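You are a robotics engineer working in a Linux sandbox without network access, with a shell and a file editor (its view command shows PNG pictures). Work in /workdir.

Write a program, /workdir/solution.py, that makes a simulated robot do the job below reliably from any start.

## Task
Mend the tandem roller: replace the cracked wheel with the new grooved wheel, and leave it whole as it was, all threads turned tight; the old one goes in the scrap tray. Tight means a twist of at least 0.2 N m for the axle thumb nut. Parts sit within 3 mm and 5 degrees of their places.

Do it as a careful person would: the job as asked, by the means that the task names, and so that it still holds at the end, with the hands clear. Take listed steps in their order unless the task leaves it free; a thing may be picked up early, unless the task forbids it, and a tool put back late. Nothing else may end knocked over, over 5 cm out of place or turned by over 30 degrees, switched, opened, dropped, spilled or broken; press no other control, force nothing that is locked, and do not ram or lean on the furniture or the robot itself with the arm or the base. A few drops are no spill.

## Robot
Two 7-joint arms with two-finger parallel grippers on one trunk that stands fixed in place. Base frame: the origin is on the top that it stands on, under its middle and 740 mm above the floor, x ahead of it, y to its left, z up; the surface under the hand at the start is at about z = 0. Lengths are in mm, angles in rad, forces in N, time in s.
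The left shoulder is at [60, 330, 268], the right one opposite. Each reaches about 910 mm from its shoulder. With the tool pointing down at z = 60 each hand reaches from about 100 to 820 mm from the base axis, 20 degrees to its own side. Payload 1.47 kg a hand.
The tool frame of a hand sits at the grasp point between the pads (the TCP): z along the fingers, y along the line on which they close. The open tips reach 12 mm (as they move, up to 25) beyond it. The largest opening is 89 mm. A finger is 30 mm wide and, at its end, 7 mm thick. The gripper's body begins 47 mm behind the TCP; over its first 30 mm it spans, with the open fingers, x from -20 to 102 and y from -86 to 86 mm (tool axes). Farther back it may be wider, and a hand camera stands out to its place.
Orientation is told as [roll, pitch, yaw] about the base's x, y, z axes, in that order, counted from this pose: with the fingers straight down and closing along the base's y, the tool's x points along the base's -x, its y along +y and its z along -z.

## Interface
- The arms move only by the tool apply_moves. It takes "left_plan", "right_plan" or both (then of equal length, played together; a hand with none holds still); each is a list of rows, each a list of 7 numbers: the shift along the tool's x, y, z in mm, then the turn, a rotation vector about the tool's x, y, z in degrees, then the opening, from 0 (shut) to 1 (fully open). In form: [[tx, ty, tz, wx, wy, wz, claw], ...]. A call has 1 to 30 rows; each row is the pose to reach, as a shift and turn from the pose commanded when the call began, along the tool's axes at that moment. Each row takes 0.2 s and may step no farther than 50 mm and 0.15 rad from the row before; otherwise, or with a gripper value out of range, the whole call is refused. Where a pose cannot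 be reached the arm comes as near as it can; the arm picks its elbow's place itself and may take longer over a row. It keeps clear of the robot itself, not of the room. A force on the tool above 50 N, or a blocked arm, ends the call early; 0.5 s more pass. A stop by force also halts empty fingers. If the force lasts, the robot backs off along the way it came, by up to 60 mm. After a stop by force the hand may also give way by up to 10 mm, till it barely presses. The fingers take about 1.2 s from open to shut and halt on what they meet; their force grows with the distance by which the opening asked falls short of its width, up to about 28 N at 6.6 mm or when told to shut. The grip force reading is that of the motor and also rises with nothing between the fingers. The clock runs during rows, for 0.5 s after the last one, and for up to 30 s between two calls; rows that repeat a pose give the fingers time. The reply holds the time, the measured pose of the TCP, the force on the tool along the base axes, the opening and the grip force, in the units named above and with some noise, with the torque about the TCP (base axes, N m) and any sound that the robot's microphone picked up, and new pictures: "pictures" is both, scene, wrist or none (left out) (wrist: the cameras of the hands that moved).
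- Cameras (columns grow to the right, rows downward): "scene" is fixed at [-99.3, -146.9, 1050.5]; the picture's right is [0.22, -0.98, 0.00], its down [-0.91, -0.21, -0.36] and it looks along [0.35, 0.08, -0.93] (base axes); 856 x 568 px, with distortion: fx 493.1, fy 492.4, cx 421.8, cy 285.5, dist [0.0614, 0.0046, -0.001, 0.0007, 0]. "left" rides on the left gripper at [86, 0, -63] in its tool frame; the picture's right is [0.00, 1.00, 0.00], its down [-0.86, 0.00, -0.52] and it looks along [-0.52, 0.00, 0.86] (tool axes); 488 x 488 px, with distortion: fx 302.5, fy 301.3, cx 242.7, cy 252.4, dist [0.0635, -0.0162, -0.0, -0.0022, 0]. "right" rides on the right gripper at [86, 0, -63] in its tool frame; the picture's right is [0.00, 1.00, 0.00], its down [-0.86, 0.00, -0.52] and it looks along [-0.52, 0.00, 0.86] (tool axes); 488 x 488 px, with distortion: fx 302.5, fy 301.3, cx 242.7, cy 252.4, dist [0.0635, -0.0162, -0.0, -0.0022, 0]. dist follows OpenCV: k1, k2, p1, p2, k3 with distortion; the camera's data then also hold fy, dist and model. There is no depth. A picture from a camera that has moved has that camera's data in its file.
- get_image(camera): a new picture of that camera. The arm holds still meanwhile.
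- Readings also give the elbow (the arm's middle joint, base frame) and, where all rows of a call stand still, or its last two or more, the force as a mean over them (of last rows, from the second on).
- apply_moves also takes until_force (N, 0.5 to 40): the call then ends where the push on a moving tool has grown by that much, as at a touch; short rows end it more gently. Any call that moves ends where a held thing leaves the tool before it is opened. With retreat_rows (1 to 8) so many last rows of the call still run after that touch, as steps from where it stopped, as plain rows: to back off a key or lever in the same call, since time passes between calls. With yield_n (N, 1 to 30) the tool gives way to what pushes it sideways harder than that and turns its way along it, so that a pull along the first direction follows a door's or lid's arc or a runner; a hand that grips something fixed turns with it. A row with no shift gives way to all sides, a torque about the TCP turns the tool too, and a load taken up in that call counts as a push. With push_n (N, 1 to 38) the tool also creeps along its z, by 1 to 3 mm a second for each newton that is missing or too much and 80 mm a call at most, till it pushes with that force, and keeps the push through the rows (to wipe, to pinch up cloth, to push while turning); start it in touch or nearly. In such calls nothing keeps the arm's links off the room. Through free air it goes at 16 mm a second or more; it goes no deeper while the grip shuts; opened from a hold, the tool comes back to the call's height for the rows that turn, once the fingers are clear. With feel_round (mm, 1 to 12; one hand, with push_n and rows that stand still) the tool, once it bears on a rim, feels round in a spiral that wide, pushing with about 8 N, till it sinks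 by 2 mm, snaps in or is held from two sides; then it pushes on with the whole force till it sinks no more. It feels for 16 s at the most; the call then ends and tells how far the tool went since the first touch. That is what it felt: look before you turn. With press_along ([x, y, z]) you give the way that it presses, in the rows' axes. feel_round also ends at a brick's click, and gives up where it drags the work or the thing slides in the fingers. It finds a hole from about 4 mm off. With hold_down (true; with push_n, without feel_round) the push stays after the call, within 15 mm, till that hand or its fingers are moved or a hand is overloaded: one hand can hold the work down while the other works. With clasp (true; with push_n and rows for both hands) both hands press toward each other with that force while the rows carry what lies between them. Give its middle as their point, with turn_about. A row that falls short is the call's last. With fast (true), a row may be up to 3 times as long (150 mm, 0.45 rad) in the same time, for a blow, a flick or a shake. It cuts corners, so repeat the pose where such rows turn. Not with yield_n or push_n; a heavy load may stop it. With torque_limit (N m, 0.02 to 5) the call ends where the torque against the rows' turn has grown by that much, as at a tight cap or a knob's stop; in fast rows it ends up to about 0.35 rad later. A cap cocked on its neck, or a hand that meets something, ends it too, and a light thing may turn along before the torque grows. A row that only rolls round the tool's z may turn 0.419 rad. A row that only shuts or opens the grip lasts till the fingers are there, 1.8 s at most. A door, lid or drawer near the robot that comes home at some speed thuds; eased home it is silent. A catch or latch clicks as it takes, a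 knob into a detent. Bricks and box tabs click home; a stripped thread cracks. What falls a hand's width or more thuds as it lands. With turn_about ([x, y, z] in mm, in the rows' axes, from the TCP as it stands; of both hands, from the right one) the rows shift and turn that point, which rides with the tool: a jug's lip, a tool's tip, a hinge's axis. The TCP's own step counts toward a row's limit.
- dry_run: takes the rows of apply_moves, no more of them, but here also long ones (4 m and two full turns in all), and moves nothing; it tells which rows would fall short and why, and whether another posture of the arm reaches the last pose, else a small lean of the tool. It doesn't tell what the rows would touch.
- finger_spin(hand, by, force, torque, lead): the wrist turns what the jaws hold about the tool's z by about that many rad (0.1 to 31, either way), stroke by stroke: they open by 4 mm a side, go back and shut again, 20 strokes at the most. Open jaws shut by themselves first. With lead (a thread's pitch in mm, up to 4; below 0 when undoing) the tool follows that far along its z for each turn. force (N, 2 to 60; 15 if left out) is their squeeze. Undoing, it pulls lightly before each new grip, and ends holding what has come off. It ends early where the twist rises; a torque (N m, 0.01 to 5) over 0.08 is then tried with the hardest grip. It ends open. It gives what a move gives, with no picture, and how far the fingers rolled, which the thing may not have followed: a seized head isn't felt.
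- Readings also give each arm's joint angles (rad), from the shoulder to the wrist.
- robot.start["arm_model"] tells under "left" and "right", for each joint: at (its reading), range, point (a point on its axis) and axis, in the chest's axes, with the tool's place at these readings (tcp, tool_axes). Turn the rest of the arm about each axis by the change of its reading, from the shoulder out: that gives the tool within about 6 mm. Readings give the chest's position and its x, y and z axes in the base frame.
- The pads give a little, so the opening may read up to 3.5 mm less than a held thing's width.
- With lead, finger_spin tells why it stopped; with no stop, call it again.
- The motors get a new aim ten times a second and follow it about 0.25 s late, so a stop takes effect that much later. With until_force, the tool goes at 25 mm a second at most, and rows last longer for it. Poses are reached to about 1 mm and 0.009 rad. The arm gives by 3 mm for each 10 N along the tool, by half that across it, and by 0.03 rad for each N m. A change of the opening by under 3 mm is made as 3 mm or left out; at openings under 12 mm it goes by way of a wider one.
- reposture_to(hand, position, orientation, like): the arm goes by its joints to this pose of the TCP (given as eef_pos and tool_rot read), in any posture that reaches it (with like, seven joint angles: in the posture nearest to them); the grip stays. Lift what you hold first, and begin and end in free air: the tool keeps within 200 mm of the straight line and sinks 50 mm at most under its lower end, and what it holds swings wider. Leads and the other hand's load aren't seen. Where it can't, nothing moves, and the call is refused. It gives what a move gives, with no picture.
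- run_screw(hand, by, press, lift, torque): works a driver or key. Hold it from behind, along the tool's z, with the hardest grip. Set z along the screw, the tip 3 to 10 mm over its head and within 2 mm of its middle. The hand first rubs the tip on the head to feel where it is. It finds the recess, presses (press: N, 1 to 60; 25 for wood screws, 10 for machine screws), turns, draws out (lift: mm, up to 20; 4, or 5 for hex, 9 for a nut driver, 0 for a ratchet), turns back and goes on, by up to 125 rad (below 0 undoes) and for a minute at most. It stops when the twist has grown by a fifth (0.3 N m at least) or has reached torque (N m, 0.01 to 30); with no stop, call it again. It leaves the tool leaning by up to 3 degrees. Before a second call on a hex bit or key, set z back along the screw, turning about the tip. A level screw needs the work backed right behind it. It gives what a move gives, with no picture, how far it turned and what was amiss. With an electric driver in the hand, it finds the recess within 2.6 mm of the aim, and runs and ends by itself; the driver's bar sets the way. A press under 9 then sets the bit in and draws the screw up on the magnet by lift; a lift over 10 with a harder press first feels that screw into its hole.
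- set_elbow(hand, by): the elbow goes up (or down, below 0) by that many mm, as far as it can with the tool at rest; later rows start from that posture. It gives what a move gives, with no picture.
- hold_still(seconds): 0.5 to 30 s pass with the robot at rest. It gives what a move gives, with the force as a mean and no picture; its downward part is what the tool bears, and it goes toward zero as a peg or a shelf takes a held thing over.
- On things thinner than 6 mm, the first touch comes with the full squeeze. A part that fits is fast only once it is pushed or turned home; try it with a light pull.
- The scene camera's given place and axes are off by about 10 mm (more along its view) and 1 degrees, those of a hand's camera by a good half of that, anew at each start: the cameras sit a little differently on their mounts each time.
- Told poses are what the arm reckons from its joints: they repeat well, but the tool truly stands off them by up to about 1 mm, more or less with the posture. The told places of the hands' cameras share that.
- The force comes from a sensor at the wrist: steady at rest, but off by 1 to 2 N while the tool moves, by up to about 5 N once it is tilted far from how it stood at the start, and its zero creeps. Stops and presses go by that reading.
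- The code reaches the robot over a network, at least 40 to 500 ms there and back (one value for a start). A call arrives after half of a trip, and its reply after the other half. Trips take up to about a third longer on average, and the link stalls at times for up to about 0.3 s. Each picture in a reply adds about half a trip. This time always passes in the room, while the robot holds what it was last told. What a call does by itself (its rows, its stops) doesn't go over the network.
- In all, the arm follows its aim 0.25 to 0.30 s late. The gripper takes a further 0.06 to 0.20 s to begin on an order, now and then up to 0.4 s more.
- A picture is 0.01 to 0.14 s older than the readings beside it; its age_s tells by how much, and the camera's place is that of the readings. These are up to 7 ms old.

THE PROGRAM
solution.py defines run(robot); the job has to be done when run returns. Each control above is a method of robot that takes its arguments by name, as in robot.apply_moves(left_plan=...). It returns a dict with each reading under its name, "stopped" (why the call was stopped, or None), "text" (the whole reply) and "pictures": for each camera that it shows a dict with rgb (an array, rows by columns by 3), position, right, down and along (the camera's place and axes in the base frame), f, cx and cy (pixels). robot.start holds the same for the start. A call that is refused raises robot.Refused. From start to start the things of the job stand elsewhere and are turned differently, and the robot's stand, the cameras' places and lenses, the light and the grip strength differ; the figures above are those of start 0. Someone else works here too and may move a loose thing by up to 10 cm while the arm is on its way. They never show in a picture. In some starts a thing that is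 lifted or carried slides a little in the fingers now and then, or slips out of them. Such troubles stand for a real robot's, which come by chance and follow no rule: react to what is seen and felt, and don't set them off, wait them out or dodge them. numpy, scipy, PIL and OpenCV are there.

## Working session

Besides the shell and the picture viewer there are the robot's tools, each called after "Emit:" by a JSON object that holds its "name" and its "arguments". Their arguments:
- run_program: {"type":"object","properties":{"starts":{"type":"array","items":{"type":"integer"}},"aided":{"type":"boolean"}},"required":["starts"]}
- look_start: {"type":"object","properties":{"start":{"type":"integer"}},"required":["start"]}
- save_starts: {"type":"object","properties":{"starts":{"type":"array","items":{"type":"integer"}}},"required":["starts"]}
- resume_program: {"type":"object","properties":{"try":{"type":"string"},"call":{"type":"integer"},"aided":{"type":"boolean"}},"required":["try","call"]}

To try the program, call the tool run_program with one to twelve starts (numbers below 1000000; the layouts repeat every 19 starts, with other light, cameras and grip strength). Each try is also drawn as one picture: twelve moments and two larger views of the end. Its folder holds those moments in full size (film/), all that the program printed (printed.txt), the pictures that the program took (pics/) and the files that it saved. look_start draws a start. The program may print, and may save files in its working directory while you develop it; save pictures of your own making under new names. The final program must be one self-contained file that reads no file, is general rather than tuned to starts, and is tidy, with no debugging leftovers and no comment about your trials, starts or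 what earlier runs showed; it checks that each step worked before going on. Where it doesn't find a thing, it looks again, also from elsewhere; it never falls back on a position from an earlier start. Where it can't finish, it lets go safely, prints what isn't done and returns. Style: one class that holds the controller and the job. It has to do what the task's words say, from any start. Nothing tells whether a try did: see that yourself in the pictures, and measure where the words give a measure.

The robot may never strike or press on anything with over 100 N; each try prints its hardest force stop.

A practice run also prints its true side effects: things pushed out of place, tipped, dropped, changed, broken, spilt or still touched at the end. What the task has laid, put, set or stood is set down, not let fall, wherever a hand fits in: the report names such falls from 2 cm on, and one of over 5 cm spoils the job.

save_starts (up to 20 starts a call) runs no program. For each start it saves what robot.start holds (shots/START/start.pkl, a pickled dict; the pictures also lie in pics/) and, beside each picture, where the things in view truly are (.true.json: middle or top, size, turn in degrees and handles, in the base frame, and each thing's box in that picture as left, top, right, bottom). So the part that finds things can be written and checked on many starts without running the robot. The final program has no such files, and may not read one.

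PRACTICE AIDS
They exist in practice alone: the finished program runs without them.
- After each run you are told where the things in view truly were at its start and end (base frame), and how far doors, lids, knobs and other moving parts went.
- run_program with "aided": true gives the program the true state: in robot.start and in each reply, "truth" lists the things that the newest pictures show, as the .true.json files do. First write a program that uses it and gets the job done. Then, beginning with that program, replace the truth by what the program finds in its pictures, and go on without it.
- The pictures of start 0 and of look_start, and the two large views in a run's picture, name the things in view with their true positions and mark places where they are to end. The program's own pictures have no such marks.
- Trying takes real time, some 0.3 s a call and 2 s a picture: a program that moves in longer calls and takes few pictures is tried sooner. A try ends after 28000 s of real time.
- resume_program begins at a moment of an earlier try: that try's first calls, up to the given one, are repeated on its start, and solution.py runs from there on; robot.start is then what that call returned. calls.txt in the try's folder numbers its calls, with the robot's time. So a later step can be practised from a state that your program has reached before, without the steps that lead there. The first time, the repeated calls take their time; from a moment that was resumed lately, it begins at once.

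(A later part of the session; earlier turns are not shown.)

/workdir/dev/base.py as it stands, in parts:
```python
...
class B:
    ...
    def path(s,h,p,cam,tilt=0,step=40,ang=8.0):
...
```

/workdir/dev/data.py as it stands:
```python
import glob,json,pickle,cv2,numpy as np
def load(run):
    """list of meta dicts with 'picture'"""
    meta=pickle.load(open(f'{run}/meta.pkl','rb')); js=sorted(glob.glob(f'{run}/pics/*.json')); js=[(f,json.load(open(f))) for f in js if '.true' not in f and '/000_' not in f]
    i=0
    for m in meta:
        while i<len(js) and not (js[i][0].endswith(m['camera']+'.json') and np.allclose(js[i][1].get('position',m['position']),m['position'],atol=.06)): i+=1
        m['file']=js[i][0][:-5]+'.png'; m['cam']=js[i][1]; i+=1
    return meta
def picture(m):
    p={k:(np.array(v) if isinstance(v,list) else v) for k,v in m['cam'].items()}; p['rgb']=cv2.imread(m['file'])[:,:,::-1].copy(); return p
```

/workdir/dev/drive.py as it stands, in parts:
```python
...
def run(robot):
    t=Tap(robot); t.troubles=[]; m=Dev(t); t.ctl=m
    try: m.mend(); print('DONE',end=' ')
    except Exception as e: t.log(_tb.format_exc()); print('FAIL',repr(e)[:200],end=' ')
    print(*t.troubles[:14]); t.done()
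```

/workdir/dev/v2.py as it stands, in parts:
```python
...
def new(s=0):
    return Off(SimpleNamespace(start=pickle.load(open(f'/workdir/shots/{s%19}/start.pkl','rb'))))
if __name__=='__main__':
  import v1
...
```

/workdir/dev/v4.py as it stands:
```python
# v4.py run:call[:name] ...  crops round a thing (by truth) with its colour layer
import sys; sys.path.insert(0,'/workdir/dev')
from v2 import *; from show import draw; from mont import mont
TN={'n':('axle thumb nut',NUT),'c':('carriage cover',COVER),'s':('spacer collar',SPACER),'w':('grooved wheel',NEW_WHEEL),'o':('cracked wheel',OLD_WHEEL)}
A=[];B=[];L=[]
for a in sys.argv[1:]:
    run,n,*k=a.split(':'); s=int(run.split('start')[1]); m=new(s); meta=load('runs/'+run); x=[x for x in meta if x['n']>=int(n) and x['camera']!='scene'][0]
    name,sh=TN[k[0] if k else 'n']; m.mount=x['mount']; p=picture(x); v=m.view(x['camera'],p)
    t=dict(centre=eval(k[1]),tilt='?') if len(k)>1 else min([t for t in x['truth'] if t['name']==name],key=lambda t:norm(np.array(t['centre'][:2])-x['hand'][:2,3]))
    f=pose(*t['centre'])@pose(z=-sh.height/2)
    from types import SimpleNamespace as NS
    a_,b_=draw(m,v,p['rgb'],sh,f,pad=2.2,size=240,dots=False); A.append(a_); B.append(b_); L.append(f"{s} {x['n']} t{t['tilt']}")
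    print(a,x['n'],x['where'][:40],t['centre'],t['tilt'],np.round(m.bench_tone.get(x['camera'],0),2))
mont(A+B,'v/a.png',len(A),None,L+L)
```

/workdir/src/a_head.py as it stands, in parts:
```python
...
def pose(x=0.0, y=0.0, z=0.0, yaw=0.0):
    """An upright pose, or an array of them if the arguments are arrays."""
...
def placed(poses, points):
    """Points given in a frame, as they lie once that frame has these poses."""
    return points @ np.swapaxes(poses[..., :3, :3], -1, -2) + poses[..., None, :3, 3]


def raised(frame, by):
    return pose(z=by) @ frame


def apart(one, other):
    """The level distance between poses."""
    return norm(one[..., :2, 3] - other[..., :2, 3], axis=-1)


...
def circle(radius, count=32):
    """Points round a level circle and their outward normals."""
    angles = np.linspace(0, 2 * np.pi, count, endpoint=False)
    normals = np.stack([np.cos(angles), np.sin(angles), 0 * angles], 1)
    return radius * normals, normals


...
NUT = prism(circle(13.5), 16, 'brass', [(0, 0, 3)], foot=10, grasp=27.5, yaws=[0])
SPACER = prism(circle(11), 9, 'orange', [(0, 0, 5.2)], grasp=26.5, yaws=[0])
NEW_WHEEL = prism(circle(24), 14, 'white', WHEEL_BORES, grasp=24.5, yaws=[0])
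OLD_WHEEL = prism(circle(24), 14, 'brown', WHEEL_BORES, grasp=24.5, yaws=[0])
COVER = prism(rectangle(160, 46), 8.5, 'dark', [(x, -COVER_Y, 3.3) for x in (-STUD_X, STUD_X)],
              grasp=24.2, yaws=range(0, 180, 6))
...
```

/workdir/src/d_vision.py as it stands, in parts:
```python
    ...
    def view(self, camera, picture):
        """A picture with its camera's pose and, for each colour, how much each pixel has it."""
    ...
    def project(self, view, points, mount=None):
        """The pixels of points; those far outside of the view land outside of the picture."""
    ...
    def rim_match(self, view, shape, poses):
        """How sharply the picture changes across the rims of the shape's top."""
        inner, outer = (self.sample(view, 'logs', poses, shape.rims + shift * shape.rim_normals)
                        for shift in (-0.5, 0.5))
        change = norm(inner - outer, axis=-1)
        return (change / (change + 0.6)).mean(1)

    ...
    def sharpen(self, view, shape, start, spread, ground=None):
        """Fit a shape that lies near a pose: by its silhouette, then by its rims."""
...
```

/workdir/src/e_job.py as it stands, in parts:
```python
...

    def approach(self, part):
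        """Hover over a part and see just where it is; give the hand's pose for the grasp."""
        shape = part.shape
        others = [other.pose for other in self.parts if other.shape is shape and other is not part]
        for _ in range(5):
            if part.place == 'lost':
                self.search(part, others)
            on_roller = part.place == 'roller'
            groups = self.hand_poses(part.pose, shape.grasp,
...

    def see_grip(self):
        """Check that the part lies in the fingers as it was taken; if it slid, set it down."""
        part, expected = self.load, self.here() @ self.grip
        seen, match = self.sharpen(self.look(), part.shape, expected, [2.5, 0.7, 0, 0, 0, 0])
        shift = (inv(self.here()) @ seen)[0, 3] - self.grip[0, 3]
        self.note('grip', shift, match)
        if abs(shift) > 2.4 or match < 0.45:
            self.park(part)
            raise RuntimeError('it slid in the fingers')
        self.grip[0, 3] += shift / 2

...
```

View /workdir/v/a.png

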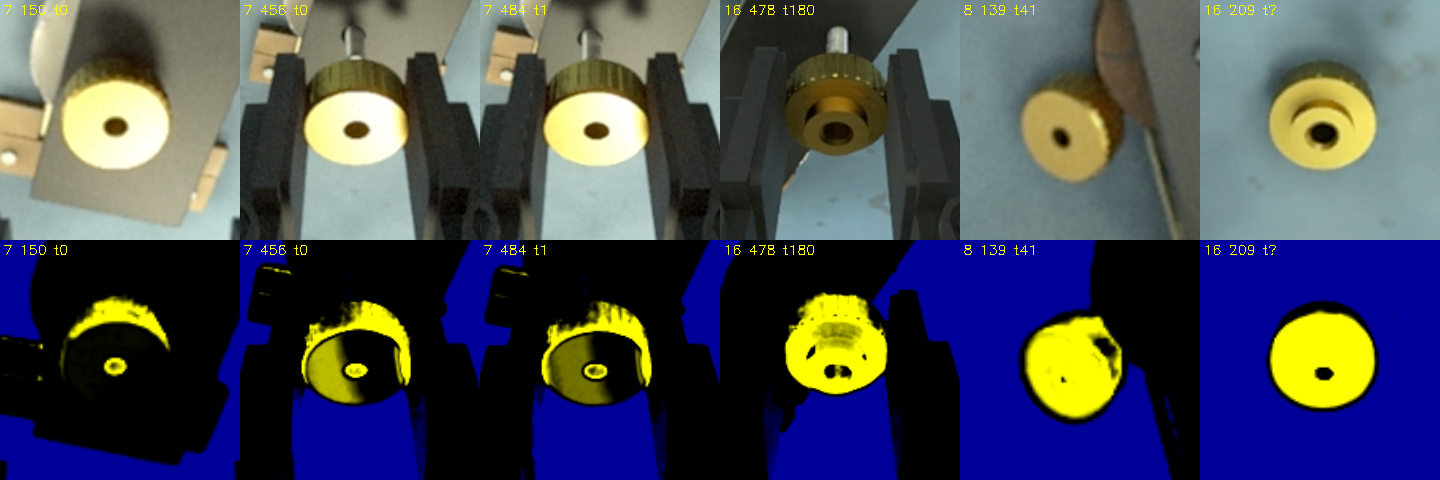

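```bash
cd /workdir
cat > dev/v5.py <<'E'
# colour check: outline match at true poses, close pictures
import sys; sys.path.insert(0,'/workdir/dev')
from v2 import *; import glob
from multiprocessing import Pool
TN={'axle thumb nut':NUT,'carriage cover':COVER,'spacer collar':SPACER,'grooved wheel':NEW_WHEEL,'cracked wheel':OLD_WHEEL}
def one(run):
    s=int(run.split('start')[1]); m=new(s); out=[]
    for x in load(run):
        if x['camera']=='scene' or not x['truth'] or not any(k in x['where'] for k in('approach','see_grip','measure','note<lay')): continue
        m.mount=x['mount']; p=picture(x); v=m.view(x['camera'],p)
        if 'measure' in x['where']: continue
        T=[t for t in x['truth'] if t['name'] in TN and t['tilt']<4 and norm(np.array(t['centre'][:2])-x['hand'][:2,3])<6]
        if not T: continue
        t=max(T,key=lambda t:t['centre'][2]); sh=TN[t['name']]; f=pose(*t['centre'],t['yaw'])@pose(z=-sh.height/2)
        g,q=m.sharpen(v,sh,f,[1.5,1.5,0,0,0,0]); px=m.project(v,placed(raised(f,sh.height),circle(8.5 if sh.width<30 else 18,12)[0])).astype(int).clip(0,487)
        out.append((t['name'][:5],round(q,2),round(float(m.rim_match(v,sh,g[None])[0]),2),round(float(apart(f,g)),1),run[5:],x['n'],x['where'].replace('look<','')[:8],np.median(p['rgb'][px[:,1],px[:,0]],0).astype(int).tolist(),np.round(np.exp(m.bench_tone[x['camera']][2]))))
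    return out
if __name__=='__main__':
    runs=[r for r in sorted(glob.glob('runs/0[1-9][3-9]_start*')+glob.glob('runs/0[2-9][0-2]_start*')) if '014' not in r and glob.glob(r+'/meta.pkl') and (len(sys.argv)<2 or any(a in r for a in sys.argv[1:]))]
    R=sum(Pool(8).map(one,runs),[])
    for k in sorted({r[0] for r in R}):
        Q=sorted([r for r in R if r[0]==k],key=lambda r:r[1]); print(k,len(Q),'match',np.percentile([r[1] for r in Q],[0,10,50]).round(2),'rim',np.percentile([r[2] for r in Q],[0,10,50]).round(2),'err',np.percentile([r[3] for r in Q],[50,90,100]).round(1),'brightest',max((r[7] for r in Q),key=sum))
        for r in Q[:4]: print('    ',*r[1:])
E
nproc; time python3 dev/v5.py
```

```text
2
axle  105 match [0.01 0.7  0.98] rim [0.5  0.54 0.61] err [0.8 1.5 2.6] brightest [255, 255, 227]
     0.01 0.64 1.4 016_start7 150 approach [254, 255, 187] 202.0
     0.1 0.68 1.1 016_start7 591 see_grip [255, 255, 227] 192.0
     0.12 0.7 1.4 016_start7 538 see_grip [255, 254, 216] 192.0
     0.14 0.67 1.4 016_start7 510 see_grip [255, 254, 217] 190.0
carri 37 match [0.71 0.84 0.91] rim [0.39 0.42 0.52] err [1.  1.9 2.5] brightest [81, 79, 62]
     0.71 0.4 2.5 015_start9 351 see_grip [15, 15, 10] 133.0
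     0.76 0.47 1.3 015_start10 458 see_grip [26, 26, 21] 124.0
     0.78 0.52 0.9 016_start5 310 note<lay [45, 48, 36] 134.0
     0.82 0.45 0.6 015_start9 206 note<lay [13, 13, 9] 132.0
crack 15 match [0.63 0.72 0.81] rim [0.23 0.24 0.29] err [1.  1.6 2.6] brightest [117, 84, 44]
     0.63 0.54 0.8 016_start14 265 note<lay [71, 57, 36] 151.0
     0.71 0.52 0.9 015_start9 261 note<lay [70, 51, 25] 129.0
     0.73 0.46 1.4 016_start7 281 note<lay [72, 53, 29] 168.0
     0.74 0.52 0.5 015_start10 284 note<lay [51, 37, 20] 117.0
groov 19 match [0.   0.   0.74] rim [0.13 0.13 0.44] err [1.1 1.7 5.1] brightest [207, 213, 173]
     0.0 0.13 1.7 016_start16 504 see_grip [28, 29, 25] 150.0
     0.0 0.13 0.5 016_start16 532 see_grip [27, 29, 24] 146.0
     0.0 0.15 5.1 016_start16 562 see_grip [27, 29, 25] 146.0
     0.01 0.13 1.4 016_start16 592 see_grip [32, 33, 29] 156.0
space 34 match [0.   0.3  0.85] rim [0.24 0.42 0.5 ] err [1.  1.7 8.1] brightest [250, 134, 61]
     0.0 0.24 8.1 016_start16 478 see_grip [16, 17, 14] 149.0
     0.14 0.52 0.2 016_start12 246 note<lay [116, 70, 46] 158.0
     0.19 0.55 0.8 015_start9 229 note<lay [79, 47, 31] 113.0
     0.22 0.49 1.0 016_start14 239 note<lay [99, 58, 42] 129.0
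real	0m10.720s
user	0m18.110s
sys	0m1.014s
```

```bash
cd /workdir && cat > dev/v6.py <<'E'
import sys; sys.path.insert(0,'/workdir/dev')
from v2 import *
m=new(12); meta=load('runs/016_start12'); X=[x for x in meta if 'measure' in x['where']]; m.mount=meta[-1]['mount']; R=pose(450,-65,0,0)
out=[]
for x,z in((X[1],10),(X[7],10)):
    p=picture(x); v=m.view(x['camera'],p); u,w=np.meshgrid(np.arange(-120,120,1/3),np.arange(65,-50,-1/3))
    px=m.project(v,placed(R,np.stack([u,w,0*u+z],-1).reshape(-1,3))).reshape(u.shape+(2,)).astype('f4'); im=cv2.remap(p['rgb'][:,:,::-1].copy(),px,None,cv2.INTER_CUBIC)
    for a in range(-100,101,20):
        for b in range(-40,61,20): cv2.circle(im,((a+120)*3,(65-b)*3),1+(a==0 or b==0),(0,0,255),-1)
    out.append(im)
cv2.imwrite('v/a.png',np.hstack(out))
E
python3 dev/v6.py
```

```text
(no output)
```

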